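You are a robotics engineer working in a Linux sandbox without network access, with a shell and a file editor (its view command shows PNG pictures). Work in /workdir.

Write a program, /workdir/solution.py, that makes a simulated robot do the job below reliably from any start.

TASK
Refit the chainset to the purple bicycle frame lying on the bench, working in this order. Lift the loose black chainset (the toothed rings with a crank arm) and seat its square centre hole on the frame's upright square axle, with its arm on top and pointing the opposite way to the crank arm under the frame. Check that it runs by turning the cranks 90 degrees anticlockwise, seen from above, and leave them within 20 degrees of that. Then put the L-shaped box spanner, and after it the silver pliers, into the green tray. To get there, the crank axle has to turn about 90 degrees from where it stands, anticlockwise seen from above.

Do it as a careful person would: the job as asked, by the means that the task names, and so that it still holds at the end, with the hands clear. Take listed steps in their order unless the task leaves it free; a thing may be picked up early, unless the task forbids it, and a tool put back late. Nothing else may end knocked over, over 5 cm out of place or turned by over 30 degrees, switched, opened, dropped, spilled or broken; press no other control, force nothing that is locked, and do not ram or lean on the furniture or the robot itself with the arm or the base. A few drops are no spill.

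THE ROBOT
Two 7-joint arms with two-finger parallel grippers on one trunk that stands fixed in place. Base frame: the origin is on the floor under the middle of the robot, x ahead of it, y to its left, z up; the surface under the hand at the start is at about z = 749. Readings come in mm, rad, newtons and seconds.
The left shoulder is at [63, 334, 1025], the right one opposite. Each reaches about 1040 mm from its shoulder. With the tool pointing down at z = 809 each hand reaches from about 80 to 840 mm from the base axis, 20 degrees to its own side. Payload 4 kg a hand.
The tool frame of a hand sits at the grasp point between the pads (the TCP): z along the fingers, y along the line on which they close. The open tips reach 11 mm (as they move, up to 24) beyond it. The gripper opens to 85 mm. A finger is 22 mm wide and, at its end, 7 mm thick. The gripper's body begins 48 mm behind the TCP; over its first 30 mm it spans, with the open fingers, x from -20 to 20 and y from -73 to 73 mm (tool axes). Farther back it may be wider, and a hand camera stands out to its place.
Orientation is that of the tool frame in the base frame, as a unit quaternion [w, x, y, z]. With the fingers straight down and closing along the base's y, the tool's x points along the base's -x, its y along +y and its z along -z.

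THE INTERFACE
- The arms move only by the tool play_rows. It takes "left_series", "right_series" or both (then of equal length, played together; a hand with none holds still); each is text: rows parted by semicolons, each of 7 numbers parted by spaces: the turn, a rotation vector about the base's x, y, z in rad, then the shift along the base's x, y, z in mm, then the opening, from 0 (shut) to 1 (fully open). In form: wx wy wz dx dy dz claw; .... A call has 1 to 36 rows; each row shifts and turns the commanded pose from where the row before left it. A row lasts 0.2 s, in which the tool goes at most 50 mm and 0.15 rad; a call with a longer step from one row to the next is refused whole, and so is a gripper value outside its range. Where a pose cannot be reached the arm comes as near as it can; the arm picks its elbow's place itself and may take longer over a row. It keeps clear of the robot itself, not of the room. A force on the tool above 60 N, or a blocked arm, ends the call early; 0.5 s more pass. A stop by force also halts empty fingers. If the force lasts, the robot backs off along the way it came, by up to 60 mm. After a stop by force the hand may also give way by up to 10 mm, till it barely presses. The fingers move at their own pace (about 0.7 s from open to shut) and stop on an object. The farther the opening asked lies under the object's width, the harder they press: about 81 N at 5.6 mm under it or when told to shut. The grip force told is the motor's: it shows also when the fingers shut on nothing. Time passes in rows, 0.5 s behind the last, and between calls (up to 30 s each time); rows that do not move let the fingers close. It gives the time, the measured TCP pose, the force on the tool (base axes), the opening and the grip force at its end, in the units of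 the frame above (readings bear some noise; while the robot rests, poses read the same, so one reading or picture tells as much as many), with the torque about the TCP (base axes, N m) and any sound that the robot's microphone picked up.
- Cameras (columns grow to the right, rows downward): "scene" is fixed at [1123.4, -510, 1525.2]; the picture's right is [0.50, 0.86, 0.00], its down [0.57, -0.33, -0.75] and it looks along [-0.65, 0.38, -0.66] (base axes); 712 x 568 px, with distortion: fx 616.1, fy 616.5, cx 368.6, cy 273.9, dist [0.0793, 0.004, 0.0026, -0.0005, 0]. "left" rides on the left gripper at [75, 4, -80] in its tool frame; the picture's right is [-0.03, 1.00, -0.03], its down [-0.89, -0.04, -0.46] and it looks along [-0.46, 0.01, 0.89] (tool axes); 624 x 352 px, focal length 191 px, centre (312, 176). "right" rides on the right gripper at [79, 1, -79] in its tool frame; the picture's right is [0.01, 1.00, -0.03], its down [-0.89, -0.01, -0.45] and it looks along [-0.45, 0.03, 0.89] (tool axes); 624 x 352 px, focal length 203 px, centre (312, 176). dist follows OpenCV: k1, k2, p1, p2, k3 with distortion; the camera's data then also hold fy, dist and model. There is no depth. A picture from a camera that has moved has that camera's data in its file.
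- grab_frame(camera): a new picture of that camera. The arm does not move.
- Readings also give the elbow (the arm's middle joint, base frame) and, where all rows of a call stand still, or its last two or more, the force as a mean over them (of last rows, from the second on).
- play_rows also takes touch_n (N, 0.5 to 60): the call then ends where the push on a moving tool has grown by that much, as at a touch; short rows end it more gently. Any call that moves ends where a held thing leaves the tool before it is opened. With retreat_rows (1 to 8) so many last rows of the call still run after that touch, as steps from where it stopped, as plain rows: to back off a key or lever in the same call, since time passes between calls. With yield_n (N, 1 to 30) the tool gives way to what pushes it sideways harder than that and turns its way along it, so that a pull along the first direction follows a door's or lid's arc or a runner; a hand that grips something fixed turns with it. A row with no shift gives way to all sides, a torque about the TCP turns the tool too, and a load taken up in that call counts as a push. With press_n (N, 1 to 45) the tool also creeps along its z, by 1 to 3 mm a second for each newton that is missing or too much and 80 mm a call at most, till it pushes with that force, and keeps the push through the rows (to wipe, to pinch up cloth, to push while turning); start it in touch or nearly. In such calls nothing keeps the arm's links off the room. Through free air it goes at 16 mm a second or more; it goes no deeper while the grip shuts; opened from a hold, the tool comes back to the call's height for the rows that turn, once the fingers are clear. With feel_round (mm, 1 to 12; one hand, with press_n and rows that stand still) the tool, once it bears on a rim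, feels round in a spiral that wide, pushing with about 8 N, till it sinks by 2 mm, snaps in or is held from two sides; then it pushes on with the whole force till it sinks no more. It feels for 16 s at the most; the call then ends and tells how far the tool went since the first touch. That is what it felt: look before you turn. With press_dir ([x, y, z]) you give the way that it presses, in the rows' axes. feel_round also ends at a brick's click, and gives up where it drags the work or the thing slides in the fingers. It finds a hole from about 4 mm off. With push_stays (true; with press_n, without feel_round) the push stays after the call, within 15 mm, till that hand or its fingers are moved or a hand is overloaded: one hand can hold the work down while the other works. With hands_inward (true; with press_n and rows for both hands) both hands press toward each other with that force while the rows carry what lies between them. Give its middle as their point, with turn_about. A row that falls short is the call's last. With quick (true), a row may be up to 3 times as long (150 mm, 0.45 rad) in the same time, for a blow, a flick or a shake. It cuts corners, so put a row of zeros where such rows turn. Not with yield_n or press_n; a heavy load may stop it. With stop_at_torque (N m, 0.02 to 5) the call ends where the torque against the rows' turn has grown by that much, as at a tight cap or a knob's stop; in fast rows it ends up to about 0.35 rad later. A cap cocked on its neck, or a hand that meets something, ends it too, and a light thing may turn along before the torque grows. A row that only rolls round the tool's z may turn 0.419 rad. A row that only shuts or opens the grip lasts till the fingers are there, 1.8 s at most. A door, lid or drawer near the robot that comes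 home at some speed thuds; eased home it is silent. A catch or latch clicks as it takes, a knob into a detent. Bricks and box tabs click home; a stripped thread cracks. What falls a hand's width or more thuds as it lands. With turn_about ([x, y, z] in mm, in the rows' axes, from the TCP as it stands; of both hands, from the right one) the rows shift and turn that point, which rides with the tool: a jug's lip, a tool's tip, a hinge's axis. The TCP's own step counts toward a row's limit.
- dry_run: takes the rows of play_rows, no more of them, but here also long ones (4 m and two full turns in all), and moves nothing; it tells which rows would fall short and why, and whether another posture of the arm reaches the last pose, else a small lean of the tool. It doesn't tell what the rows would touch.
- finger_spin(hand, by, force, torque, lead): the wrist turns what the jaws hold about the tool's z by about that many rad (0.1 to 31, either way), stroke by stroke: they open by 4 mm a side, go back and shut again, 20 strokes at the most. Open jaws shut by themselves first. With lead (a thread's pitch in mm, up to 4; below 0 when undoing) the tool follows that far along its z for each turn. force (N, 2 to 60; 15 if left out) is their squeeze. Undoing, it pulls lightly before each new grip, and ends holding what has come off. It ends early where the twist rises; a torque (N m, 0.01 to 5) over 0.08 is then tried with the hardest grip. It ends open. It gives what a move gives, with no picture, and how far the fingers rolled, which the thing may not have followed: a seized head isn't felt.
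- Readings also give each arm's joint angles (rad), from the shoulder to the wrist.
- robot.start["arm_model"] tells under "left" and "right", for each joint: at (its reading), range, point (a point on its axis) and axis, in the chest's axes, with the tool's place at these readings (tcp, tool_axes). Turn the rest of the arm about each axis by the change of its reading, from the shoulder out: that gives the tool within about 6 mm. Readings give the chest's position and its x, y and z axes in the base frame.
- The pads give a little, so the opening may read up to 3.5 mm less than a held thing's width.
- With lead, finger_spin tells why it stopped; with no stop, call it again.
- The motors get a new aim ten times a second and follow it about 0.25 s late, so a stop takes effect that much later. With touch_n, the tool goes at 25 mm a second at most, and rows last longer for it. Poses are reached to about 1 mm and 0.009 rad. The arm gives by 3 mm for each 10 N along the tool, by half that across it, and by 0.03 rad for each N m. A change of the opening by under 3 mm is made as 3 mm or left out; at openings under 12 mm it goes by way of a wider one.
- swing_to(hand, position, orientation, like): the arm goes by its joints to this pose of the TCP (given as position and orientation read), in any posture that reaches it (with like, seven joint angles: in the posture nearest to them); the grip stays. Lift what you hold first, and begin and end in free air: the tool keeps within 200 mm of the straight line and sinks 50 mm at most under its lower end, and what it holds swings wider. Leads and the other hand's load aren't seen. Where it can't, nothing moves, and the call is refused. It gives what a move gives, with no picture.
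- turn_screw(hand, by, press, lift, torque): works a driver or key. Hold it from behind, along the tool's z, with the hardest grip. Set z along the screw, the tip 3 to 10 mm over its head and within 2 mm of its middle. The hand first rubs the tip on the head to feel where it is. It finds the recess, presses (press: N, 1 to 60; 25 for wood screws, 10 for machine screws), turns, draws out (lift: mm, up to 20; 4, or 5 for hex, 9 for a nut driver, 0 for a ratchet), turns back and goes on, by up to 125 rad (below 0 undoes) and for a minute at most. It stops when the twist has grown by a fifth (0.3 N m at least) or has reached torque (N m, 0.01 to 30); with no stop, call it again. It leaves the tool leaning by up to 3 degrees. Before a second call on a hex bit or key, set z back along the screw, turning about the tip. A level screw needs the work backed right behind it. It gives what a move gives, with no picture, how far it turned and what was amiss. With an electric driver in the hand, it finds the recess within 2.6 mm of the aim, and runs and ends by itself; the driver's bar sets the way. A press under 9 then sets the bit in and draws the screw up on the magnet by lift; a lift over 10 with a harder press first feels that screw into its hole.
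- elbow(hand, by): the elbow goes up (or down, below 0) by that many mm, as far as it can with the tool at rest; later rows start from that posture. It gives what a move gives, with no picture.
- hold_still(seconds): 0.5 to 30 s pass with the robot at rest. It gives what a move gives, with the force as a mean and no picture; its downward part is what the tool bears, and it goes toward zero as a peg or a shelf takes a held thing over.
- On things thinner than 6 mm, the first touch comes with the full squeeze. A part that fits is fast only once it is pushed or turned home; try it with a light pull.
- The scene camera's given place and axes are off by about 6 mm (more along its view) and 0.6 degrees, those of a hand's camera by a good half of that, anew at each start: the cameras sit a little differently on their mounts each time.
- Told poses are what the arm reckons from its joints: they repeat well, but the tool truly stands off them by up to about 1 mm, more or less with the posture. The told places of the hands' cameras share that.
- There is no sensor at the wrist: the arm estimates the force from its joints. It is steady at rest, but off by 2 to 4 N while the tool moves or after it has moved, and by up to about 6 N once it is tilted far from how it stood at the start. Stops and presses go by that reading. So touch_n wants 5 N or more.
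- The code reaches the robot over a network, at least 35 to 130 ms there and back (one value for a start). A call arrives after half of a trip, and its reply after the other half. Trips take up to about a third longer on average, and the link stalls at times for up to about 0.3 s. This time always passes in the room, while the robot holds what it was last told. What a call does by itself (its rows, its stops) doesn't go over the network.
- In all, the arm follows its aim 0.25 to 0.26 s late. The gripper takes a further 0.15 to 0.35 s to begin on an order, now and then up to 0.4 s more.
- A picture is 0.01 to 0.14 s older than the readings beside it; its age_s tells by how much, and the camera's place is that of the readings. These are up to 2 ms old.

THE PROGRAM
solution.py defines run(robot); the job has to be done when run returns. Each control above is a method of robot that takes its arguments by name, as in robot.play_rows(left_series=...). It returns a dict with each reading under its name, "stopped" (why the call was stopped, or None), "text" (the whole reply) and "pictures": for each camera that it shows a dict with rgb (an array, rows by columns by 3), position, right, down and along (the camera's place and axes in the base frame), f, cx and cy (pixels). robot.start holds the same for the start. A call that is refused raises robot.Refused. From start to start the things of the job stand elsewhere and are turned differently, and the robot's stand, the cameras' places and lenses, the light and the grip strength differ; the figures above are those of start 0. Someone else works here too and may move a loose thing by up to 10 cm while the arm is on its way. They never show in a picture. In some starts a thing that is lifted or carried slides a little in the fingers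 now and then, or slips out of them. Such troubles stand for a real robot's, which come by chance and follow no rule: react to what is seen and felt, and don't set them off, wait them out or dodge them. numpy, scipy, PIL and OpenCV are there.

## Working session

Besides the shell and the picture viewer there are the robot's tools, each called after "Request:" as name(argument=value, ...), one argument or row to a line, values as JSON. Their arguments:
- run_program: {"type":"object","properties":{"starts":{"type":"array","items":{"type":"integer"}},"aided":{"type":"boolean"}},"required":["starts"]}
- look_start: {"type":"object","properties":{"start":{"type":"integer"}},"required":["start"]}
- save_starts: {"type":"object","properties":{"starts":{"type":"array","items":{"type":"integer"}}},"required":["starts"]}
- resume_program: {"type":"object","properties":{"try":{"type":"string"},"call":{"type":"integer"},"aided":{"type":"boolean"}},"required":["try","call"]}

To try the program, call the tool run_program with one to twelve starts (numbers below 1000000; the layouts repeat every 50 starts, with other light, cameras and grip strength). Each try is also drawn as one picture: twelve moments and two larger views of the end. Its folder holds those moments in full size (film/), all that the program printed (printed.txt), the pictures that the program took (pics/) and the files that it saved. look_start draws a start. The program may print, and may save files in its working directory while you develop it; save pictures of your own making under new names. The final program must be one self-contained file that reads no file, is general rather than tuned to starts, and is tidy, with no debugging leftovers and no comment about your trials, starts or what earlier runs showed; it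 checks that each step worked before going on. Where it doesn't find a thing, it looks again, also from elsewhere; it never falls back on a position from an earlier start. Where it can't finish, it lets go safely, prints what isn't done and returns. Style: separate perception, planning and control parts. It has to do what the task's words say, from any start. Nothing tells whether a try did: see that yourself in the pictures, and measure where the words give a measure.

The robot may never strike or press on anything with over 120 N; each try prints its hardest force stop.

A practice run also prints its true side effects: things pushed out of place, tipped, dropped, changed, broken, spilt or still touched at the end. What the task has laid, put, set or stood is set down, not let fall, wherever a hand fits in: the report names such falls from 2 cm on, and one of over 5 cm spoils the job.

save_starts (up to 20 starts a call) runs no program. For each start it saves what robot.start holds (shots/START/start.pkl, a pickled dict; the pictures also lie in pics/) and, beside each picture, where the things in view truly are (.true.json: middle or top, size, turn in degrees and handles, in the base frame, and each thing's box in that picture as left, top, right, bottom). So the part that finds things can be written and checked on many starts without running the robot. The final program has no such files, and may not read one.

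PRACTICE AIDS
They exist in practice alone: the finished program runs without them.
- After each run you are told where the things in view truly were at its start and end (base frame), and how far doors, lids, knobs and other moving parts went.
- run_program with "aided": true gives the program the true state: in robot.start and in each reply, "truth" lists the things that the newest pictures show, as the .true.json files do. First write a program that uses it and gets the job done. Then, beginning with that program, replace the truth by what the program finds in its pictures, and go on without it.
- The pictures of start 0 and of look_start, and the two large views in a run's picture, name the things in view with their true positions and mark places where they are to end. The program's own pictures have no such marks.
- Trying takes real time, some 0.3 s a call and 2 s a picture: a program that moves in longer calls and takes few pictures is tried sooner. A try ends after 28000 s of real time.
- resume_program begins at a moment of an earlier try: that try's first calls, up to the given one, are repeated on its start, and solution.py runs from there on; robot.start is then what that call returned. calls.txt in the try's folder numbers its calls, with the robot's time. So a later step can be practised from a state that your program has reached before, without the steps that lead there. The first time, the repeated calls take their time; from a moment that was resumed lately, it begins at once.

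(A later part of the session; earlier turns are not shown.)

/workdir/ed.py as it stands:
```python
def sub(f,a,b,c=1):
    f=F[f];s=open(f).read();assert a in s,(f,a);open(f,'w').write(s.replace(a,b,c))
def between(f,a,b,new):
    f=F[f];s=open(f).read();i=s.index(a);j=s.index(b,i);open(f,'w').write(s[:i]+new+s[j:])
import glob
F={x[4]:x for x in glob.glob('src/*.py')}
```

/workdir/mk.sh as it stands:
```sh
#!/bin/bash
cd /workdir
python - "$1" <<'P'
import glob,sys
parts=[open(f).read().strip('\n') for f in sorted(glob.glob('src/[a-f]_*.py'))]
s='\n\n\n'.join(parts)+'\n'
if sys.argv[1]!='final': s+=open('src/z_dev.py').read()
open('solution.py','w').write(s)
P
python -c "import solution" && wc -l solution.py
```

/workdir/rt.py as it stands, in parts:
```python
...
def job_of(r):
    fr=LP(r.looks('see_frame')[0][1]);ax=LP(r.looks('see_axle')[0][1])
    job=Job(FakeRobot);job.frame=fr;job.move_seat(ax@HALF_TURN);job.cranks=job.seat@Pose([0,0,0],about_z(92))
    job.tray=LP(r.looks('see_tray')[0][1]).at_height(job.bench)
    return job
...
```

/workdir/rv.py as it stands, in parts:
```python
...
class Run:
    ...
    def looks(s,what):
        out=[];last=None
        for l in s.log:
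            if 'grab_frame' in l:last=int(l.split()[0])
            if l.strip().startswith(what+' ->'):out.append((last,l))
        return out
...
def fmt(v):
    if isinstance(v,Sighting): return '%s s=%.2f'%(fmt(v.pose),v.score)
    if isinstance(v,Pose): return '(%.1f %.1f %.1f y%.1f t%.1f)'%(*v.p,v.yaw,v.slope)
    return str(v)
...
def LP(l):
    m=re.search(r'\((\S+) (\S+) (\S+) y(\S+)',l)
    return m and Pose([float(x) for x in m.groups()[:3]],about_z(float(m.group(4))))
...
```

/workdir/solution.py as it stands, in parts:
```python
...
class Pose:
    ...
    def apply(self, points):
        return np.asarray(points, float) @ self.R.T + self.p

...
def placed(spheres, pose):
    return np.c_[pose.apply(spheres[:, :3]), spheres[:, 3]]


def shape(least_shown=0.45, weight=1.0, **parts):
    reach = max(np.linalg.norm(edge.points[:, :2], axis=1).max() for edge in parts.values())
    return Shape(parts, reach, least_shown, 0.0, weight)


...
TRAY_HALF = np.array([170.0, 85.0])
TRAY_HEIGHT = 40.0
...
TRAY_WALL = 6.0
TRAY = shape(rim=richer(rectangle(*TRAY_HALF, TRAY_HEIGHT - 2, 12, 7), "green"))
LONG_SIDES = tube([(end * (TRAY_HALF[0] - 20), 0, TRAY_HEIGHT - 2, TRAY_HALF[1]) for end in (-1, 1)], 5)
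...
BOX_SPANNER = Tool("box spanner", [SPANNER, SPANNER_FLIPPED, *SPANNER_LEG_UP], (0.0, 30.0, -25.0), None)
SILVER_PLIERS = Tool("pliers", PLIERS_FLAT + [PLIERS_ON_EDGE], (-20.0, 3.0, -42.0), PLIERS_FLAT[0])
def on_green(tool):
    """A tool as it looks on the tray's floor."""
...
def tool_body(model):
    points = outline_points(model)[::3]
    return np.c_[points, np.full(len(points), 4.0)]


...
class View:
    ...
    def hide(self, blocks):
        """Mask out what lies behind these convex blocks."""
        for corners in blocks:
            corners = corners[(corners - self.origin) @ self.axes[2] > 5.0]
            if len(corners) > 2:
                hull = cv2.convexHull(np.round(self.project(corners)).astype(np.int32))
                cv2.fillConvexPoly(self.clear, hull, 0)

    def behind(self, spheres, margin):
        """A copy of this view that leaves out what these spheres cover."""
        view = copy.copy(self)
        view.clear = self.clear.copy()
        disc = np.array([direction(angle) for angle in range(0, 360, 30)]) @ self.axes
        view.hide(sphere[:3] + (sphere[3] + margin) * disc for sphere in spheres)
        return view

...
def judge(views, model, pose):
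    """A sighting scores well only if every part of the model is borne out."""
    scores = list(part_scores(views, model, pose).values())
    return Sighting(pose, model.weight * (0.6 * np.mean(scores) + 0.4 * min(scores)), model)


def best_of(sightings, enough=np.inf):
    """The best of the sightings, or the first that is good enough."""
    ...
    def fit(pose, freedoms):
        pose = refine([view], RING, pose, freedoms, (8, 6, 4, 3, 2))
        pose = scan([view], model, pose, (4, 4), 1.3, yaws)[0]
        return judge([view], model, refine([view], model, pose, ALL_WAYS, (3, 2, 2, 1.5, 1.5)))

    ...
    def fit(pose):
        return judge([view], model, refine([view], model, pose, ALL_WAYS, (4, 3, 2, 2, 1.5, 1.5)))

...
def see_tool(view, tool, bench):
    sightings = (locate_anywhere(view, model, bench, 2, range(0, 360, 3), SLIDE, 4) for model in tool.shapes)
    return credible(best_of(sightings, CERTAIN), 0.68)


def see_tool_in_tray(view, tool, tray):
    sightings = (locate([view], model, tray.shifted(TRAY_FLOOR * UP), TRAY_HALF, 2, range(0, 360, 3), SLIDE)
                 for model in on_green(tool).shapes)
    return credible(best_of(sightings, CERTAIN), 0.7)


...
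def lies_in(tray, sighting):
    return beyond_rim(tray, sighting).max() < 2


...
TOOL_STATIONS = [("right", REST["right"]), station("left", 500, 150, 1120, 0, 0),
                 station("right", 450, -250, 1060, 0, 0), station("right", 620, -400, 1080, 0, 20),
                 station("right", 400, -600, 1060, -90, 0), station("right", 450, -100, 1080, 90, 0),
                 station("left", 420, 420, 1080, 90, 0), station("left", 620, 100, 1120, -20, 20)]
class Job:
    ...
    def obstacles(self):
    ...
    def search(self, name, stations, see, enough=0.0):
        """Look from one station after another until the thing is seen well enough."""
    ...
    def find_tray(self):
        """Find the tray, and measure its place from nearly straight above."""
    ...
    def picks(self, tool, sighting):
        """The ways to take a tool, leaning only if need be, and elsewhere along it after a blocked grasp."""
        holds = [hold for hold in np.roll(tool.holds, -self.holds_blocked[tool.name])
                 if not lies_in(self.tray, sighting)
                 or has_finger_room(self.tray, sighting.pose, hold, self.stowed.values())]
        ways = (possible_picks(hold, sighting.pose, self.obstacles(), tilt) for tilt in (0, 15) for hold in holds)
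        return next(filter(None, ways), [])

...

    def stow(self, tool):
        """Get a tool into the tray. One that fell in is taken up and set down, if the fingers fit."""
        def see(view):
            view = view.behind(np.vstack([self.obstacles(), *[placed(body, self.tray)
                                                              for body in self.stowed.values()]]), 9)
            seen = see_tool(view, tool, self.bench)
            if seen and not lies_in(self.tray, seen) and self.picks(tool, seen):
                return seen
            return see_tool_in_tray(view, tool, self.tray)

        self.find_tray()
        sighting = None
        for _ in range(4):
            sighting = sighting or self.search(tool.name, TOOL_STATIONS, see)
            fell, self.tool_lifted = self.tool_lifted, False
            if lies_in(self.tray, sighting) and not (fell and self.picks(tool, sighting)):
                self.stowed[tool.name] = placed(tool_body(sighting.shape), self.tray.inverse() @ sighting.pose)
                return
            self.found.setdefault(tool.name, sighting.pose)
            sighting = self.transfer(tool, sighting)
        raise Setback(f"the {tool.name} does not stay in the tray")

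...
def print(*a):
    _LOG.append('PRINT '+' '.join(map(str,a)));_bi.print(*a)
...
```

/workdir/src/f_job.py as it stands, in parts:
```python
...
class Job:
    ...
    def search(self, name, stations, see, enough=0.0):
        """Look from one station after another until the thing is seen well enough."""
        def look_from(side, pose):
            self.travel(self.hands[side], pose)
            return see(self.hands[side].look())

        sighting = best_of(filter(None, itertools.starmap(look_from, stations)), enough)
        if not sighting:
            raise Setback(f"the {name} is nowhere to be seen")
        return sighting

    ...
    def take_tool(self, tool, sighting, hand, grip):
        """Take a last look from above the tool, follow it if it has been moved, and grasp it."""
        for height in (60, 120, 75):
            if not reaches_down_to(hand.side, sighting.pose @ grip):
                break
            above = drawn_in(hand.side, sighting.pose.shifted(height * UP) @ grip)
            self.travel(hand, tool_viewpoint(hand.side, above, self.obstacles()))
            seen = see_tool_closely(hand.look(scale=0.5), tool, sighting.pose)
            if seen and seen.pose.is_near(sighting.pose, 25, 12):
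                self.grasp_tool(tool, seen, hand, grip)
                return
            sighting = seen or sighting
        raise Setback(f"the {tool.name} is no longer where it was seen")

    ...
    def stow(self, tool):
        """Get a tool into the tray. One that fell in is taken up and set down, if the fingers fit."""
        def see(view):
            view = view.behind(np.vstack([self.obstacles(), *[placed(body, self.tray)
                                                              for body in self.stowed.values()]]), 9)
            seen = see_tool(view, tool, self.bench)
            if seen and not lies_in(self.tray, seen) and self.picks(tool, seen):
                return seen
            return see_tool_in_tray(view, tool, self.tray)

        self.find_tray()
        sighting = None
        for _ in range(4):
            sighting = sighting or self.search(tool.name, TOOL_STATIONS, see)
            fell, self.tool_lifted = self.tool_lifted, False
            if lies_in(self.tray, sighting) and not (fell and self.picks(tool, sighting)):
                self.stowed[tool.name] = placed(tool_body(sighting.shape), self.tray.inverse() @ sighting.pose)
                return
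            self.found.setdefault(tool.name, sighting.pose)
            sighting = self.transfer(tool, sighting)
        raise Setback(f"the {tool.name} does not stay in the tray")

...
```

```bash
cd /workdir; python3 - <<'E'
from ed import *
sub('b','TRAY = shape(rim','TRAY_CORNERS = np.array(list(itertools.product((-1, 1), (-1, 1), (0, 1)))) * (np.r_[TRAY_HALF, TRAY_HEIGHT] + 4)\nTRAY = shape(rim')
between('f','    def stow(self, tool):','        self.find_tray()\n','''    def spot_tool(self, tool, view):
        """The tool on the bench or in the tray. The tray is left out from afar, where its rim resembles a tool."""
        view = view.behind(np.vstack([self.obstacles(), *[placed(body, self.tray) for body in self.stowed.values()]]), 9)
        if np.hypot(*(view.origin - self.tray.p)[:2]) > 320:
            view.hide([self.tray.apply(TRAY_CORNERS)])
        seen = see_tool(view, tool, self.bench)
        if seen and not lies_in(self.tray, seen) and self.picks(tool, seen):
            return seen
        return see_tool_in_tray(view, tool, self.tray)

    def stow(self, tool):
        """Get a tool into the tray. One that fell in is taken up and set down, if the fingers fit."""
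''')
sub('f','self.search(tool.name, TOOL_STATIONS, see)','self.search(tool.name, TOOL_STATIONS, functools.partial(self.spot_tool, tool))')
E
./mk.sh; cat > fp.py <<'E'
from rt import *
import solution as S
S.credible=lambda s,l:s
r=Run(34,135);job=job_of(r)
k=[i for i,l in enumerate(r.log) if 'Done: putting the box' in l][0]
sp=LP(r.log[k-1]);c=[c for c,l in r.looks('see_tool_closely') if l==r.log[k-1]][0]
si=best_of(judge([r.view(c,scale=.5)],m,sp) for m in on_green(BOX_SPANNER).shapes)
body=placed(tool_body(si.shape),sp)
L=[(c,l) for c,l in r.looks('see_tool') if c>125]
L=[x for i,x in enumerate(L) if LP(x[1]) or i<12][int(sys.argv[1])::2]
for c,l in L:
    v=r.view(c).behind(np.vstack([job.obstacles(),body]),9);d=np.hypot(*(v.origin-job.tray.p)[:2])
    if d>320:v.hide([job.tray.apply(TRAY_CORNERS)])
    print(c,int(d),l.strip()[12:55],'=>',fmt(S.see_tool(v,SILVER_PLIERS,job.bench)),flush=True)
E
python3 fp.py 0 > /tmp/a0 & python3 fp.py 1 > /tmp/a1; wait; cat /tmp/a0 /tmp/a1 | sort -n
```

```text
1669 solution.py
       [   3. ,    5.5,   18. ],
       [   3. ,    5.5,   18. ],
       [   3. ,   -5.5,   18. ],
       [   3. ,   -5.5,   18. ],
       [   9. ,    5.5,   18. ],
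       [   9. ,    5.5,   18. ],
       [   9. ,   -5.5,   18. ],
       [   9. ,   -5.5,   18. ],
       [  -3. ,    5.4,   18. ],
       [  -3. ,    5.4,   18. ],
       [  -3. ,   -5.4,   18. ],
       [  -3. ,   -5.4,   18. ],
       [  -9. ,    5.4,   18. ],
       [  -9. ,    5.4,   18. ],
       [  -9. ,   -5.4,   18. ],
       [  -9. ,   -5.4,   18. ],
       [  0.4,  12.1,   8. ],
       [  0.4,  12.1,   8. ],
       [  0.4,  12.1,   8. ],
       [  0.4,  12.1,   8. ],
       [  0.4, -12.1,   8. ],
       [  0.4, -12.1,   8. ],
       [  0.4, -12.1,   8. ],
       [  0.4, -12.1,   8. ],
       [  1. ,  12.2,   8. ],
       [  1. , -12.2,   8. ],
       [  1.4,  12.2,   8. ],
       [  1.4, -12.2,   8. ],
       [  1.7,  12.3,   8. ],
       [  1.7,  12.3,   8. ],
       [  1.7,  12.3,   8. ],
       [  1.7, -12.3,   8. ],
       [  1.7, -12.3,   8. ],
       [  1.7, -12.3,   8. ],
       [  15. ,    5.6,   18. ],
       [  15. ,    5.6,   18. ],
       [  15. ,   -5.6,   18. ],
       [  15. ,   -5.6,   18. ],
       [  2. ,  12.3,   8. ],
       [  2. , -12.3,   8. ],
       [  2.2,  13.9,   8. ],
       [  2.2,  13.9,   8. ],
       [  2.2, -13.9,   8. ],
       [  2.2, -13.9,   8. ],
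       [  2.6,  12.3,   8. ],
       [  2.6, -12.3,   8. ],
       [  2.9,  14. ,   8. ],
       [  2.9,  14. ,   8. ],
       [  2.9,  14. ,   8. ],
       [  2.9, -14. ,   8. ],
       [  2.9, -14. ,   8. ],
       [  2.9, -14. ,   8. ],
       [  21. ,    5.6,   18. ],
       [  21. ,    5.6,   18. ],
       [  21. ,   -5.6,   18. ],
       [  21. ,   -5.6,   18. ],
       [  27. ,    5.7,   18. ],
       [  27. ,    5.7,   18. ],
       [  27. ,   -5.7,   18. ],
       [  27. ,   -5.7,   18. ],
       [  3. ,  12.3,   8. ],
       [  3. ,  12.3,   8. ],
       [  3. ,  12.3,   8. ],
       [  3. ,  12.3,   8. ],
       [  3. ,  12.3,   8. ],
       [  3. , -12.3,   8. ],
       [  3. , -12.3,   8. ],
       [  3. , -12.3,   8. ],
       [  3. , -12.3,   8. ],
       [  3. , -12.3,   8. ],
       [  3.3,  14. ,   8. ],
       [  3.3, -14. ,   8. ],
       [  33. ,    5.7,   18. ],
       [  33. ,    5.7,   18. ],
       [  33. ,   -5.7,   18. ],
       [  33. ,   -5.7,   18. ],
       [  39. ,    5.8,   18. ],
       [  39. ,    5.8,   18. ],
       [  39. ,   -5.8,   18. ],
       [  39. ,   -5.8,   18. ],
       [  4. ,  13.9,   8. ],
       [  4. ,  13.9,   8. ],
       [  4. ,  13.9,   8. ],
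       [  4. ,  13.9,   8. ],
       [  4. , -13.9,   8. ],
       [  4. , -13.9,   8. ],
       [  4. , -13.9,   8. ],
       [  4. , -13.9,   8. ],
       [  4.7,  13.9,   8. ],
       [  4.7, -13.9,   8. ],
       [  45. ,    5.9,   18. ],
       [  45. ,    5.9,   18. ],
       [  45. ,   -5.9,   18. ],
       [  45. ,   -5.9,   18. ],
       [  5.1,  13.8,   8. ],
       [  5.1, -13.8,   8. ],
       [  5.4,  13.7,   8. ],
       [  5.4,  13.7,   8. ],
       [  5.4,  13.7,   8. ],
       [  5.4, -13.7,   8. ],
       [  5.4, -13.7,   8. ],
       [  5.4, -13.7,   8. ],
       [  5.5,  16.3,   8. ],
       [  5.5,  16.3,   8. ],
       [  5.5, -16.3,   8. ],
       [  5.5, -16.3,   8. ],
       [  5.8,  13.7,   8. ],
       [  5.8, -13.7,   8. ],
       [  51. ,    5.9,   18. ],
       [  51. ,    5.9,   18. ],
       [  51. ,   -5.9,   18. ],
       [  51. ,   -5.9,   18. ],
       [  57. ,    6. ,   18. ]]), normals=array([[-0.,  1., -0.],
       [  57. ,    6. ,   18. ]]), normals=array([[-0.,  1., -0.],
       [  57. ,   -6. ,   18. ],
       [  57. ,   -6. ,   18. ],
       [  6.3,  16.1,   8. ],
       [  6.3,  16.1,   8. ],
       [  6.3,  16.1,   8. ],
       [  6.3, -16.1,   8. ],
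       [  6.3, -16.1,   8. ],
       [  6.3, -16.1,   8. ],
       [  6.5,  13.5,   8. ],
       [  6.5, -13.5,   8. ],
       [  6.8,  16. ,   8. ],
       [  6.8, -16. ,   8. ],
       [  6.9,  13.4,   8. ],
       [  6.9,  13.4,   8. ],
       [  6.9,  13.4,   8. ],
       [  6.9,  13.4,   8. ],
       [  6.9,  13.4,   8. ],
       [  6.9, -13.4,   8. ],
       [  6.9, -13.4,   8. ],
       [  6.9, -13.4,   8. ],
       [  6.9, -13.4,   8. ],
       [  6.9, -13.4,   8. ],
       [  7.6,  15.8,   8. ],
       [  7.6,  15.8,   8. ],
       [  7.6,  15.8,   8. ],
       [  7.6,  15.8,   8. ],
       [  7.6, -15.8,   8. ],
       [  7.6, -15.8,   8. ],
       [  7.6, -15.8,   8. ],
       [  7.6, -15.8,   8. ],
       [  8.4,  15.5,   8. ],
       [  8.4, -15.5,   8. ],
       [  8.8,  15.4,   8. ],
       [  8.8,  18.6,   8. ],
       [  8.8,  18.6,   8. ],
       [  8.8, -15.4,   8. ],
       [  8.8, -18.6,   8. ],
       [  8.8, -18.6,   8. ],
       [  9.2,  15.2,   8. ],
       [  9.2,  15.2,   8. ],
       [  9.2,  15.2,   8. ],
       [  9.2, -15.2,   8. ],
       [  9.2, -15.2,   8. ],
       [  9.2, -15.2,   8. ],
       [  9.6,  15.1,   8. ],
       [  9.6, -15.1,   8. ],
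       [  9.8,  18.3,   8. ],
       [  9.8,  18.3,   8. ],
       [  9.8,  18.3,   8. ],
       [  9.8, -18.3,   8. ],
       [  9.8, -18.3,   8. ],
       [  9.8, -18.3,   8. ],
       [ -0.2,  11.9,   8. ],
       [ -0.2, -11.9,   8. ],
       [ -0.5,  11.8,   8. ],
       [ -0.5,  11.8,   8. ],
       [ -0.5,  11.8,   8. ],
       [ -0.5, -11.8,   8. ],
       [ -0.5, -11.8,   8. ],
       [ -0.5, -11.8,   8. ],
       [ -1. ,  11.8,   8. ],
       [ -1. ,  11.8,   8. ],
       [ -1. ,  11.8,   8. ],
       [ -1. ,  11.8,   8. ],
       [ -1. ,  11.8,   8. ],
       [ -1. , -11.8,   8. ],
       [ -1. , -11.8,   8. ],
       [ -1. , -11.8,   8. ],
       [ -1. , -11.8,   8. ],
       [ -1. , -11.8,   8. ],
       [ -1.1,  11.6,   8. ],
       [ -1.1,  11.6,   8. ],
       [ -1.1, -11.6,   8. ],
       [ -1.1, -11.6,   8. ],
       [ -1.3,  11.7,   8. ],
       [ -1.3, -11.7,   8. ],
       [ -13.1,   10.3,    5. ],
       [ -13.1,   10.3,    5. ],
       [ -13.1,  -10.3,    5. ],
       [ -13.1,  -10.3,    5. ],
       [ -13.6,    9.4,    5. ],
       [ -13.6,    9.4,    5. ],
       [ -13.6,    9.4,    5. ],
       [ -13.6,   -9.4,    5. ],
       [ -13.6,   -9.4,    5. ],
       [ -13.6,   -9.4,    5. ],
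       [ -13.9,    9. ,    5. ],
       [ -13.9,   -9. ,    5. ],
       [ -14.3,    8.1,    5. ],
       [ -14.3,    8.1,    5. ],
       [ -14.3,    8.1,    5. ],
       [ -14.3,    8.1,    5. ],
       [ -14.3,   -8.1,    5. ],
       [ -14.3,   -8.1,    5. ],
       [ -14.3,   -8.1,    5. ],
       [ -14.3,   -8.1,    5. ],
       [ -14.7,    7.1,    5. ],
       [ -14.7,   -7.1,    5. ],
       [ -14.9,    6.7,    5. ],
       [ -14.9,   -6.7,    5. ],
       [ -15. ,    5.3,   18. ],
       [ -15. ,    5.3,   18. ],
       [ -15. ,    6.2,    5. ],
       [ -15. ,    6.2,    5. ],
       [ -15. ,    6.2,    5. ],
       [ -15. ,   -5.3,   18. ],
       [ -15. ,   -5.3,   18. ],
       [ -15. ,   -6.2,    5. ],
       [ -15. ,   -6.2,    5. ],
       [ -15. ,   -6.2,    5. ],
       [ -15.2,    5.7,    5. ],
       [ -15.2,   -5.7,    5. ],
       [ -15.5,    4.8,    5. ],
       [ -15.5,   -4.8,    5. ],
       [ -15.6,    4.3,    5. ],
       [ -15.6,    4.3,    5. ],
       [ -15.6,    4.3,    5. ],
       [ -15.6,    4.3,    5. ],
       [ -15.6,    4.3,    5. ],
       [ -15.6,   -4.3,    5. ],
       [ -15.6,   -4.3,    5. ],
       [ -15.6,   -4.3,    5. ],
       [ -15.6,   -4.3,    5. ],
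       [ -15.6,   -4.3,    5. ],
       [ -17.4,   12.1,    5. ],
       [ -17.4,   12.1,    5. ],
       [ -17.4,  -12.1,    5. ],
       [ -17.4,  -12.1,    5. ],
       [ -18.1,   11. ,    5. ],
       [ -18.1,   11. ,    5. ],
       [ -18.1,   11. ,    5. ],
       [ -18.1,  -11. ,    5. ],
       [ -18.1,  -11. ,    5. ],
       [ -18.1,  -11. ,    5. ],
       [ -18.3,   10.4,    5. ],
       [ -18.3,  -10.4,    5. ],
       [ -18.8,    9.3,    5. ],
       [ -18.8,    9.3,    5. ],
       [ -18.8,    9.3,    5. ],
       [ -18.8,    9.3,    5. ],
       [ -18.8,   -9.3,    5. ],
       [ -18.8,   -9.3,    5. ],
       [ -18.8,   -9.3,    5. ],
       [ -18.8,   -9.3,    5. ],
       [ -19.3,    8.2,    5. ],
       [ -19.3,   -8.2,    5. ],
       [ -19.5,    7.6,    5. ],
       [ -19.5,   -7.6,    5. ],
       [ -19.7,    7. ,    5. ],
       [ -19.7,    7. ,    5. ],
       [ -19.7,    7. ,    5. ],
       [ -19.7,   -7. ,    5. ],
       [ -19.7,   -7. ,    5. ],
       [ -19.7,   -7. ,    5. ],
       [ -19.9,    6.4,    5. ],
       [ -19.9,   -6.4,    5. ],
       [ -2. ,  11.4,   8. ],
       [ -2. , -11.4,   8. ],
       [ -2.3,  11.3,   8. ],
       [ -2.3,  11.3,   8. ],
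       [ -2.3,  11.3,   8. ],
       [ -2.3, -11.3,   8. ],
       [ -2.3, -11.3,   8. ],
       [ -2.3, -11.3,   8. ],
       [ -2.5,  11.2,   8. ],
       [ -2.5, -11.2,   8. ],
       [ -2.8,  11. ,   8. ],
       [ -2.8, -11. ,   8. ],
       [ -20.2,    5.2,    5. ],
       [ -20.2,   -5.2,    5. ],
       [ -20.3,    4.6,    5. ],
       [ -20.3,    4.6,    5. ],
       [ -20.3,    4.6,    5. ],
       [ -20.3,    4.6,    5. ],
       [ -20.3,    4.6,    5. ],
       [ -20.3,   -4.6,    5. ],
       [ -20.3,   -4.6,    5. ],
       [ -20.3,   -4.6,    5. ],
       [ -20.3,   -4.6,    5. ],
       [ -20.3,   -4.6,    5. ],
       [ -21. ,    5.2,   18. ],
       [ -21. ,    5.2,   18. ],
       [ -21. ,   -5.2,   18. ],
       [ -21. ,   -5.2,   18. ],
       [ -21.8,   13.9,    5. ],
       [ -21.8,   13.9,    5. ],
       [ -21.8,  -13.9,    5. ],
       [ -21.8,  -13.9,    5. ],
       [ -22.5,   12.6,    5. ],
       [ -22.5,   12.6,    5. ],
       [ -22.5,   12.6,    5. ],
       [ -22.5,  -12.6,    5. ],
       [ -22.5,  -12.6,    5. ],
       [ -22.5,  -12.6,    5. ],
       [ -22.8,   11.9,    5. ],
       [ -22.8,  -11.9,    5. ],
       [ -23.4,   10.6,    5. ],
       [ -23.4,   10.6,    5. ],
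       [ -23.4,   10.6,    5. ],
       [ -23.4,   10.6,    5. ],
       [ -23.4,  -10.6,    5. ],
       [ -23.4,  -10.6,    5. ],
       [ -23.4,  -10.6,    5. ],
       [ -23.4,  -10.6,    5. ],
       [ -23.9,    9.2,    5. ],
       [ -23.9,   -9.2,    5. ],
       [ -24.1,    8.5,    5. ],
       [ -24.1,   -8.5,    5. ],
       [ -24.4,    7.7,    5. ],
       [ -24.4,    7.7,    5. ],
       [ -24.4,    7.7,    5. ],
       [ -24.4,   -7.7,    5. ],
       [ -24.4,   -7.7,    5. ],
       [ -24.4,   -7.7,    5. ],
       [ -24.6,    7. ,    5. ],
       [ -24.6,   -7. ,    5. ],
       [ -24.9,    5.6,    5. ],
       [ -24.9,   -5.6,    5. ],
       [ -25. ,    4.8,    5. ],
       [ -25. ,    4.8,    5. ],
       [ -25. ,    4.8,    5. ],
       [ -25. ,    4.8,    5. ],
       [ -25. ,    4.8,    5. ],
       [ -25. ,   -4.8,    5. ],
       [ -25. ,   -4.8,    5. ],
       [ -25. ,   -4.8,    5. ],
       [ -25. ,   -4.8,    5. ],
       [ -25. ,   -4.8,    5. ],
       [ -26.1,   15.8,    5. ],
       [ -26.1,   15.8,    5. ],
       [ -26.1,  -15.8,    5. ],
       [ -26.1,  -15.8,    5. ],
       [ -26.9,   14.2,    5. ],
       [ -26.9,   14.2,    5. ],
       [ -26.9,   14.2,    5. ],
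       [ -26.9,  -14.2,    5. ],
       [ -26.9,  -14.2,    5. ],
       [ -26.9,  -14.2,    5. ],
       [ -27. ,    5.2,   18. ],
       [ -27. ,    5.2,   18. ],
       [ -27. ,   -5.2,   18. ],
       [ -27. ,   -5.2,   18. ],
       [ -27.3,   13.4,    5. ],
       [ -27.3,  -13.4,    5. ],
       [ -28. ,   11.8,    5. ],
       [ -28. ,   11.8,    5. ],
       [ -28. ,   11.8,    5. ],
       [ -28. ,   11.8,    5. ],
       [ -28. ,  -11.8,    5. ],
       [ -28. ,  -11.8,    5. ],
       [ -28. ,  -11.8,    5. ],
       [ -28. ,  -11.8,    5. ],
       [ -28.5,   10.2,    5. ],
       [ -28.5,  -10.2,    5. ],
       [ -28.8,    9.3,    5. ],
       [ -28.8,   -9.3,    5. ],
       [ -29. ,    8.5,    5. ],
       [ -29. ,    8.5,    5. ],
       [ -29. ,    8.5,    5. ],
       [ -29. ,   -8.5,    5. ],
       [ -29. ,   -8.5,    5. ],
       [ -29. ,   -8.5,    5. ],
       [ -29.2,    7.7,    5. ],
       [ -29.2,   -7.7,    5. ],
       [ -29.6,    6. ,    5. ],
       [ -29.6,   -6. ,    5. ],
       [ -29.7,    5.1,    5. ],
       [ -29.7,    5.1,    5. ],
       [ -29.7,    5.1,    5. ],
       [ -29.7,    5.1,    5. ],
       [ -29.7,    5.1,    5. ],
       [ -29.7,   -5.1,    5. ],
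       [ -29.7,   -5.1,    5. ],
       [ -29.7,   -5.1,    5. ],
       [ -29.7,   -5.1,    5. ],
       [ -29.7,   -5.1,    5. ],
       [ -3.4,  10.7,   8. ],
       [ -3.4,  10.7,   8. ],
       [ -3.4,  10.7,   8. ],
       [ -3.4,  10.7,   8. ],
       [ -3.4, -10.7,   8. ],
       [ -3.4, -10.7,   8. ],
       [ -3.4, -10.7,   8. ],
       [ -3.4, -10.7,   8. ],
       [ -30.3,   18. ,    5. ],
       [ -30.3,   18. ,    5. ],
       [ -30.3,  -18. ,    5. ],
       [ -30.3,  -18. ,    5. ],
       [ -31.2,   16.2,    5. ],
       [ -31.2,   16.2,    5. ],
       [ -31.2,   16.2,    5. ],
       [ -31.2,  -16.2,    5. ],
       [ -31.2,  -16.2,    5. ],
       [ -31.2,  -16.2,    5. ],
       [ -31.6,   15.3,    5. ],
       [ -31.6,  -15.3,    5. ],
       [ -32.3,   13.5,    5. ],
       [ -32.3,   13.5,    5. ],
       [ -32.3,   13.5,    5. ],
       [ -32.3,   13.5,    5. ],
       [ -32.3,  -13.5,    5. ],
       [ -32.3,  -13.5,    5. ],
       [ -32.3,  -13.5,    5. ],
       [ -32.3,  -13.5,    5. ],
       [ -33. ,    5.3,   18. ],
       [ -33. ,    5.3,   18. ],
       [ -33. ,   -5.3,   18. ],
       [ -33. ,   -5.3,   18. ],
       [ -33. ,   11.6,    5. ],
       [ -33. ,  -11.6,    5. ],
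       [ -33.3,   10.7,    5. ],
       [ -33.3,  -10.7,    5. ],
       [ -33.6,    9.7,    5. ],
       [ -33.6,    9.7,    5. ],
       [ -33.6,    9.7,    5. ],
       [ -33.6,   -9.7,    5. ],
       [ -33.6,   -9.7,    5. ],
       [ -33.6,   -9.7,    5. ],
       [ -33.8,    8.8,    5. ],
       [ -33.8,   -8.8,    5. ],
       [ -34.2,    6.8,    5. ],
       [ -34.2,   -6.8,    5. ],
       [ -34.3,   20.4,    5. ],
       [ -34.3,   20.4,    5. ],
       [ -34.3,  -20.4,    5. ],
       [ -34.3,  -20.4,    5. ],
       [ -34.4,    5.8,    5. ],
       [ -34.4,    5.8,    5. ],
       [ -34.4,    5.8,    5. ],
       [ -34.4,    5.8,    5. ],
       [ -34.4,    5.8,    5. ],
       [ -34.4,   -5.8,    5. ],
       [ -34.4,   -5.8,    5. ],
       [ -34.4,   -5.8,    5. ],
       [ -34.4,   -5.8,    5. ],
       [ -34.4,   -5.8,    5. ],
       [ -35.3,   18.5,    5. ],
       [ -35.3,   18.5,    5. ],
       [ -35.3,   18.5,    5. ],
       [ -35.3,  -18.5,    5. ],
       [ -35.3,  -18.5,    5. ],
       [ -35.3,  -18.5,    5. ],
       [ -35.8,   17.4,    5. ],
       [ -35.8,  -17.4,    5. ],
       [ -36.7,   15.4,    5. ],
       [ -36.7,   15.4,    5. ],
       [ -36.7,   15.4,    5. ],
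       [ -36.7,   15.4,    5. ],
       [ -36.7,  -15.4,    5. ],
       [ -36.7,  -15.4,    5. ],
       [ -36.7,  -15.4,    5. ],
       [ -36.7,  -15.4,    5. ],
       [ -37.4,   13.3,    5. ],
< truncated lines 469-4498 >
...      [-100.6,   54.2,    5. ],
       [-100.6,   54.2,    5. ],
       [-100.6,  -54.2,    5. ],
       [-100.6,  -54.2,    5. ],
       [-101.9,   30.4,    5. ],
       [-101.9,   30.4,    5. ],
       [-101.9,   30.4,    5. ],
       [-101.9,   30.4,    5. ],
       [-101.9,  -30.4,    5. ],
       [-101.9,  -30.4,    5. ],
       [-101.9,  -30.4,    5. ],
       [-101.9,  -30.4,    5. ],
       [-102.2,   33.8,    5. ],
       [-102.2,   45.3,    5. ],
       [-102.2,   45.3,    5. ],
       [-102.2,  -33.8,    5. ],
       [-102.2,  -45.3,    5. ],
       [-102.2,  -45.3,    5. ],
       [-103.1,   31. ,    5. ],
       [-103.1,  -31. ,    5. ],
       [-103.3,   24.9,    5. ],
       [-103.3,   48.7,    5. ],
       [-103.3,   48.7,    5. ],
       [-103.3,   48.7,    5. ],
       [-103.3,  -24.9,    5. ],
       [-103.3,  -48.7,    5. ],
       [-103.3,  -48.7,    5. ],
       [-103.3,  -48.7,    5. ],
       [-103.9,   22.1,    5. ],
       [-103.9,   28.3,    5. ],
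       [-103.9,   28.3,    5. ],
       [-103.9,   28.3,    5. ],
       [-103.9,  -22.1,    5. ],
       [-103.9,  -28.3,    5. ],
       [-103.9,  -28.3,    5. ],
       [-103.9,  -28.3,    5. ],
       [-104.4,   39.8,    5. ],
       [-104.4,   39.8,    5. ],
       [-104.4,   39.8,    5. ],
       [-104.4,  -39.8,    5. ],
       [-104.4,  -39.8,    5. ],
       [-104.4,  -39.8,    5. ],
       [-104.5,   19.3,    5. ],
       [-104.5,   19.3,    5. ],
       [-104.5,   19.3,    5. ],
       [-104.5,   45.9,    5. ],
       [-104.5,  -19.3,    5. ],
       [-104.5,  -19.3,    5. ],
       [-104.5,  -19.3,    5. ],
       [-104.5,  -45.9,    5. ],
       [-104.6,   25.4,    5. ],
       [-104.6,  -25.4,    5. ],
       [-104.9,   16.5,    5. ],
       [-104.9,  -16.5,    5. ],
       [-105. ,    6.2,   18. ],
       [-105. ,    6.2,   18. ],
       [-105. ,   -6.2,   18. ],
       [-105. ,   -6.2,   18. ],
       [-105.4,   36.9,    5. ],
       [-105.4,  -36.9,    5. ],
       [-105.7,   10.8,    5. ],
       [-105.7,   19.8,    5. ],
       [-105.7,  -10.8,    5. ],
       [-105.7,  -19.8,    5. ],
       [-105.9,    7.9,    5. ],
       [-105.9,    7.9,    5. ],
       [-105.9,    7.9,    5. ],
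       [-105.9,    7.9,    5. ],
       [-105.9,    7.9,    5. ],
       [-105.9,   -7.9,    5. ],
       [-105.9,   -7.9,    5. ],
       [-105.9,   -7.9,    5. ],
       [-105.9,   -7.9,    5. ],
       [-105.9,   -7.9,    5. ],
       [-106.2,   16.9,    5. ],
       [-106.2,   16.9,    5. ],
       [-106.2,   16.9,    5. ],
       [-106.2,   16.9,    5. ],
       [-106.2,   16.9,    5. ],
       [-106.2,  -16.9,    5. ],
       [-106.2,  -16.9,    5. ],
       [-106.2,  -16.9,    5. ],
       [-106.2,  -16.9,    5. ],
       [-106.2,  -16.9,    5. ],
       [-106.4,   55.2,    5. ],
       [-106.4,   55.2,    5. ],
       [-106.4,  -55.2,    5. ],
       [-106.4,  -55.2,    5. ],
       [-106.8,   40.2,    5. ],
       [-106.8,   40.2,    5. ],
       [-106.8,   40.2,    5. ],
       [-106.8,   40.2,    5. ],
       [-106.8,  -40.2,    5. ],
       [-106.8,  -40.2,    5. ],
       [-106.8,  -40.2,    5. ],
       [-106.8,  -40.2,    5. ],
       [-107.2,   31.2,    5. ],
       [-107.2,   31.2,    5. ],
       [-107.2,   31.2,    5. ],
       [-107.2,   31.2,    5. ],
       [-107.2,  -31.2,    5. ],
       [-107.2,  -31.2,    5. ],
       [-107.2,  -31.2,    5. ],
       [-107.2,  -31.2,    5. ],
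       [-108. ,   46.4,    5. ],
       [-108. ,   46.4,    5. ],
       [-108. ,  -46.4,    5. ],
       [-108. ,  -46.4,    5. ],
       [-108.7,   25.4,    5. ],
       [-108.7,   34.4,    5. ],
       [-108.7,  -25.4,    5. ],
       [-108.7,  -34.4,    5. ],
       [-109.2,   49.4,    5. ],
       [-109.2,   49.4,    5. ],
       [-109.2,   49.4,    5. ],
       [-109.2,  -49.4,    5. ],
       [-109.2,  -49.4,    5. ],
       [-109.2,  -49.4,    5. ],
       [-109.3,   22.5,    5. ],
       [-109.3,  -22.5,    5. ],
       [-109.6,   31.5,    5. ],
       [-109.6,  -31.5,    5. ],
       [-109.8,   19.5,    5. ],
       [-109.8,   19.5,    5. ],
       [-109.8,   19.5,    5. ],
       [-109.8,  -19.5,    5. ],
       [-109.8,  -19.5,    5. ],
       [-109.8,  -19.5,    5. ],
       [-110.3,   16.6,    5. ],
       [-110.3,   40.5,    5. ],
       [-110.3,   40.5,    5. ],
       [-110.3,   40.5,    5. ],
       [-110.3,  -16.6,    5. ],
       [-110.3,  -40.5,    5. ],
       [-110.3,  -40.5,    5. ],
       [-110.3,  -40.5,    5. ],
       [-110.4,   28.5,    5. ],
       [-110.4,   28.5,    5. ],
       [-110.4,   28.5,    5. ],
       [-110.4,   46.5,    5. ],
       [-110.4,  -28.5,    5. ],
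       [-110.4,  -28.5,    5. ],
       [-110.4,  -28.5,    5. ],
       [-110.4,  -46.5,    5. ],
       [-111. ,    6.2,   18. ],
       [-111. ,    6.2,   18. ],
       [-111. ,   -6.2,   18. ],
       [-111. ,   -6.2,   18. ],
       [-111. ,   10.6,    5. ],
       [-111. ,  -10.6,    5. ],
       [-111.1,   25.5,    5. ],
       [-111.1,  -25.5,    5. ],
       [-111.3,    7.6,    5. ],
       [-111.3,    7.6,    5. ],
       [-111.3,    7.6,    5. ],
       [-111.3,    7.6,    5. ],
       [-111.3,    7.6,    5. ],
       [-111.3,   -7.6,    5. ],
       [-111.3,   -7.6,    5. ],
       [-111.3,   -7.6,    5. ],
       [-111.3,   -7.6,    5. ],
       [-111.3,   -7.6,    5. ],
       [-111.3,   37.5,    5. ],
       [-111.3,  -37.5,    5. ],
       [-112.3,   19.5,    5. ],
       [-112.3,   56.3,    5. ],
       [-112.3,   56.3,    5. ],
       [-112.3,  -19.5,    5. ],
       [-112.3,  -56.3,    5. ],
       [-112.3,  -56.3,    5. ],
       [-112.7,   16.5,    5. ],
       [-112.7,   16.5,    5. ],
       [-112.7,   16.5,    5. ],
       [-112.7,   16.5,    5. ],
       [-112.7,   16.5,    5. ],
       [-112.7,   40.5,    5. ],
       [-112.7,   40.5,    5. ],
       [-112.7,   40.5,    5. ],
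       [-112.7,   40.5,    5. ],
       [-112.7,  -16.5,    5. ],
       [-112.7,  -16.5,    5. ],
       [-112.7,  -16.5,    5. ],
       [-112.7,  -16.5,    5. ],
       [-112.7,  -16.5,    5. ],
       [-112.7,  -40.5,    5. ],
       [-112.7,  -40.5,    5. ],
       [-112.7,  -40.5,    5. ],
       [-112.7,  -40.5,    5. ],
       [-113.1,   31.5,    5. ],
       [-113.1,   31.5,    5. ],
       [-113.1,   31.5,    5. ],
       [-113.1,   31.5,    5. ],
       [-113.1,  -31.5,    5. ],
       [-113.1,  -31.5,    5. ],
       [-113.1,  -31.5,    5. ],
       [-113.1,  -31.5,    5. ],
       [-114.6,   25.4,    5. ],
       [-114.6,  -25.4,    5. ],
       [-114.7,   34.4,    5. ],
       [-114.7,  -34.4,    5. ],
       [-115.1,   50.2,    5. ],
       [-115.1,   50.2,    5. ],
       [-115.1,   50.2,    5. ],
       [-115.1,  -50.2,    5. ],
       [-115.1,  -50.2,    5. ],
       [-115.1,  -50.2,    5. ],
       [-115.2,   22.3,    5. ],
       [-115.2,  -22.3,    5. ],
       [-115.5,   31.3,    5. ],
       [-115.5,  -31.3,    5. ],
       [-115.8,   19.2,    5. ],
       [-115.8,   19.2,    5. ],
       [-115.8,   19.2,    5. ],
       [-115.8,  -19.2,    5. ],
       [-115.8,  -19.2,    5. ],
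       [-115.8,  -19.2,    5. ],
       [-116.2,   16.1,    5. ],
       [-116.2,  -16.1,    5. ],
       [-116.3,   28.2,    5. ],
       [-116.3,   28.2,    5. ],
       [-116.3,   28.2,    5. ],
       [-116.3,  -28.2,    5. ],
       [-116.3,  -28.2,    5. ],
       [-116.3,  -28.2,    5. ],
       [-116.4,   47.1,    5. ],
       [-116.4,  -47.1,    5. ],
       [-116.9,    9.8,    5. ],
       [-116.9,   -9.8,    5. ],
       [-117. ,    6.3,   18. ],
       [-117. ,    6.3,   18. ],
       [-117. ,   -6.3,   18. ],
       [-117. ,   -6.3,   18. ],
       [-117. ,   25. ,    5. ],
       [-117. ,  -25. ,    5. ],
       [-117.1,    6.6,    5. ],
       [-117.1,    6.6,    5. ],
       [-117.1,    6.6,    5. ],
       [-117.1,    6.6,    5. ],
       [-117.1,    6.6,    5. ],
       [-117.1,   -6.6,    5. ],
       [-117.1,   -6.6,    5. ],
       [-117.1,   -6.6,    5. ],
       [-117.1,   -6.6,    5. ],
       [-117.1,   -6.6,    5. ],
       [-118.2,   18.7,    5. ],
       [-118.2,  -18.7,    5. ],
       [-118.6,   15.5,    5. ],
       [-118.6,   15.5,    5. ],
       [-118.6,   15.5,    5. ],
       [-118.6,   15.5,    5. ],
       [-118.6,   15.5,    5. ],
       [-118.6,  -15.5,    5. ],
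       [-118.6,  -15.5,    5. ],
       [-118.6,  -15.5,    5. ],
       [-118.6,  -15.5,    5. ],
       [-118.6,  -15.5,    5. ],
       [-118.7,   40.7,    5. ],
       [-118.7,   40.7,    5. ],
       [-118.7,   40.7,    5. ],
       [-118.7,   40.7,    5. ],
       [-118.7,  -40.7,    5. ],
       [-118.7,  -40.7,    5. ],
       [-118.7,  -40.7,    5. ],
       [-118.7,  -40.7,    5. ],
       [-120.6,   34.3,    5. ],
       [-120.6,  -34.3,    5. ],
       [-121.5,   31.1,    5. ],
       [-121.5,  -31.1,    5. ],
       [-122.3,   27.8,    5. ],
       [-122.3,   27.8,    5. ],
       [-122.3,   27.8,    5. ],
       [-122.3,  -27.8,    5. ],
       [-122.3,  -27.8,    5. ],
       [-122.3,  -27.8,    5. ],
       [-122.9,   24.5,    5. ],
       [-122.9,  -24.5,    5. ],
       [-123. ,    6.4,   18. ],
       [-123. ,    6.4,   18. ],
       [-124.1,   17.9,    5. ],
       [-124.1,  -17.9,    5. ],
       [-124.5,   14.6,    5. ],
       [-124.5,   14.6,    5. ],
       [-124.5,   14.6,    5. ],
       [-124.5,   14.6,    5. ],
       [-124.5,   14.6,    5. ],
       [-124.5,  -14.6,    5. ],
       [-124.5,  -14.6,    5. ],
       [-124.5,  -14.6,    5. ],
       [-124.5,  -14.6,    5. ],
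       [-124.5,  -14.6,    5. ],
       [-128.,    1.,   18.],
       [-128.,    1.,   18.],
       [-128.,   -1.,   18.],
       [-128.,   -1.,   18.],
       [-128.,   -3.,   18.]]), normals=array([[ 1.,  0., -0.],
       [-128.,   -3.,   18.]]), normals=array([[ 1.,  0., -0.],
       [62.,  0., 18.],
       [62.,  0., 18.],
       [62.,  2., 18.]]), normals=array([[-1., -0., -0.],
       [62.,  2., 18.]]), normals=array([[-1., -0., -0.],
128 850 None  7.8s => Sighting(pose=<solution.Pose object at 0x7fc9cf4b5190>, score=np.float64(0.6234476042236706), shape=Shape(parts={'left': Edge(points=array([[-123. ,    5.7,    5. ],
130 170 None  7.9s => Sighting(pose=<solution.Pose object at 0x7f20566306b0>, score=np.float64(0.5986333632035689), shape=Shape(parts={'left': Edge(points=array([[-113.9,   47.4,    5. ],
133 536 None  7.7s => Sighting(pose=<solution.Pose object at 0x7fc9cf4b5670>, score=np.float64(0.6178477396536908), shape=Shape(parts={'left': Edge(points=array([[-116.2,   41.2,    5. ],
135 710 (357.6 309.6 752.7 y-173.4 t0.0) s=0.71  7. => Sighting(pose=<solution.Pose object at 0x7f2056631c10>, score=np.float64(0.6821824206656346), shape=Shape(parts={'left': Edge(points=array([[-123. ,    5.7,    5. ],
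153 849 None  7.6s => Sighting(pose=<solution.Pose object at 0x7fc9cf4b50d0>, score=np.float64(0.6185383432296013), shape=Shape(parts={'sides': Edge(points=array([[-123. ,   -6.4,   18. ],
155 170 None  7.6s => Sighting(pose=<solution.Pose object at 0x7f2056630830>, score=np.float64(0.5819882747600605), shape=Shape(parts={'left': Edge(points=array([[-113.9,   47.4,    5. ],
158 535 None  7.6s => Sighting(pose=<solution.Pose object at 0x7fc9cf4b5550>, score=np.float64(0.6422538503831433), shape=Shape(parts={'sides': Edge(points=array([[-123. ,   -6.4,   18. ],
160 713 (924.7 -242.7 752.7 y-146.5 t0.0) s=0.71  7 => Sighting(pose=<solution.Pose object at 0x7f2056630b90>, score=np.float64(0.7080931118901534), shape=Shape(parts={'left': Edge(points=array([[-121.7,   18.8,    5. ],
162 961 None  7.8s => Sighting(pose=<solution.Pose object at 0x7fc9cf4b48f0>, score=np.float64(0.6174900003472876), shape=Shape(parts={'left': Edge(points=array([[-122.8,    9. ,    5. ],
164 298 None  7.8s => Sighting(pose=<solution.Pose object at 0x7f2056630e90>, score=np.float64(0.6037104199176234), shape=Shape(parts={'left': Edge(points=array([[-120.6,   25.3,    5. ],
167 221 (676.5 487.4 752.7 y158.9 t0.0) s=0.68  7.8 => Sighting(pose=<solution.Pose object at 0x7fc9cf4b41d0>, score=np.float64(0.7030665753893423), shape=Shape(parts={'left': Edge(points=array([[-119.1,   31.7,    5. ],
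169 272 None  7.7s => Sighting(pose=<solution.Pose object at 0x7f2056630350>, score=np.float64(0.5983223492491478), shape=Shape(parts={'left': Edge(points=array([[-116.2,   41.2,    5. ],
198 711 (913.7 -230.1 752.7 y-134.4 t0.0) s=0.71  7 => Sighting(pose=<solution.Pose object at 0x7fc9cf4b4470>, score=np.float64(0.7119102513457969), shape=Shape(parts={'left': Edge(points=array([[-123. ,    5.7,    5. ],
200 960 (917.3 -244.4 752.7 y-131.2 t0.0) s=0.71  7 => Sighting(pose=<solution.Pose object at 0x7f2056630cb0>, score=np.float64(0.7105887961777793), shape=Shape(parts={'left': Edge(points=array([[-123. ,    5.7,    5. ],
202 296 (918.5 -262.0 752.7 y-156.3 t0.0) s=0.68  8 => Sighting(pose=<solution.Pose object at 0x7fc9cf4b5bb0>, score=np.float64(0.6840031136669241), shape=Shape(parts={'left': Edge(points=array([[-121.2,   22.1,    5. ],
205 222 (675.8 488.0 752.7 y158.4 t0.0) s=0.74  7.8 => Sighting(pose=<solution.Pose object at 0x7f20566317f0>, score=np.float64(0.7430821002137428), shape=Shape(parts={'left': Edge(points=array([[-119.1,   31.7,    5. ],
223 850 (340.7 296.4 752.7 y-166.6 t0.0) s=0.70  7. => Sighting(pose=<solution.Pose object at 0x7fc9cf4b4410>, score=np.float64(0.5725920914935798), shape=Shape(parts={'left': Edge(points=array([[-116.2,   41.2,    5. ],
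252 711 (916.8 -223.3 752.7 y-135.2 t0.0) s=0.72  7 => Sighting(pose=<solution.Pose object at 0x7f20566312b0>, score=np.float64(0.7017963930596889), shape=Shape(parts={'left': Edge(points=array([[-121.7,   18.8,    5. ],
259 221 (674.9 488.5 752.7 y158.5 t0.0) s=0.73  7.9 => Sighting(pose=<solution.Pose object at 0x7fc9cf4b4cb0>, score=np.float64(0.7253430709340214), shape=Shape(parts={'left': Edge(points=array([[-119.1,   31.7,    5. ],
273 711 (924.5 -242.4 752.7 y-146.8 t0.0) s=0.73  8 => Sighting(pose=<solution.Pose object at 0x7f2056630650>, score=np.float64(0.7280160275894267), shape=Shape(parts={'left': Edge(points=array([[-121.7,   18.8,    5. ],
280 221 (676.2 487.2 752.7 y158.6 t0.0) s=0.72  7.6 => Sighting(pose=<solution.Pose object at 0x7fc9cf4b5c10>, score=np.float64(0.7227534715241076), shape=Shape(parts={'left': Edge(points=array([[-119.1,   31.7,    5. ],
282 274 (731.2 615.2 752.7 y155.7 t0.0) s=0.69  7.8 => Sighting(pose=<solution.Pose object at 0x7f2056630470>, score=np.float64(0.6589274263972469), shape=Shape(parts={'left': Edge(points=array([[-117.2,   38.1,    5. ],
302 711 (914.8 -227.3 752.7 y-134.8 t0.0) s=0.73  7 => Sighting(pose=<solution.Pose object at 0x7fc9cf4b5c70>, score=np.float64(0.7173322157963142), shape=Shape(parts={'left': Edge(points=array([[-123. ,    5.7,    5. ],
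309 221 (666.8 497.4 752.7 y159.7 t0.0) s=0.69  7.7 => Sighting(pose=<solution.Pose object at 0x7f2056631910>, score=np.float64(0.6985180061404445), shape=Shape(parts={'left': Edge(points=array([[-122.2,   15.5,    5. ],
```

```bash
cd /workdir; python3 - <<'E'
from ed import *
sub('f','f"the {name} is nowhere to be seen"','f"the {name} cannot be seen from anywhere"')
sub('f','f"the {tool.name} is no longer where it was seen"','f"the {tool.name} cannot be found again from close by"')
sub('f','f"the {tool.name} does not stay in the tray"','f"the {tool.name} did not stay in the tray"')
sub('f','''        view = view.behind(np.vstack([self.obstacles(), *[placed(body, self.tray) for body in self.stowed.values()]]), 9)
''','''        stowed = [placed(body, self.tray) for body in self.stowed.values()]
        view = view.behind(np.vstack([self.obstacles(), *stowed]), 9)
''')
E
./mk.sh
```

```text
1670 solution.py
```

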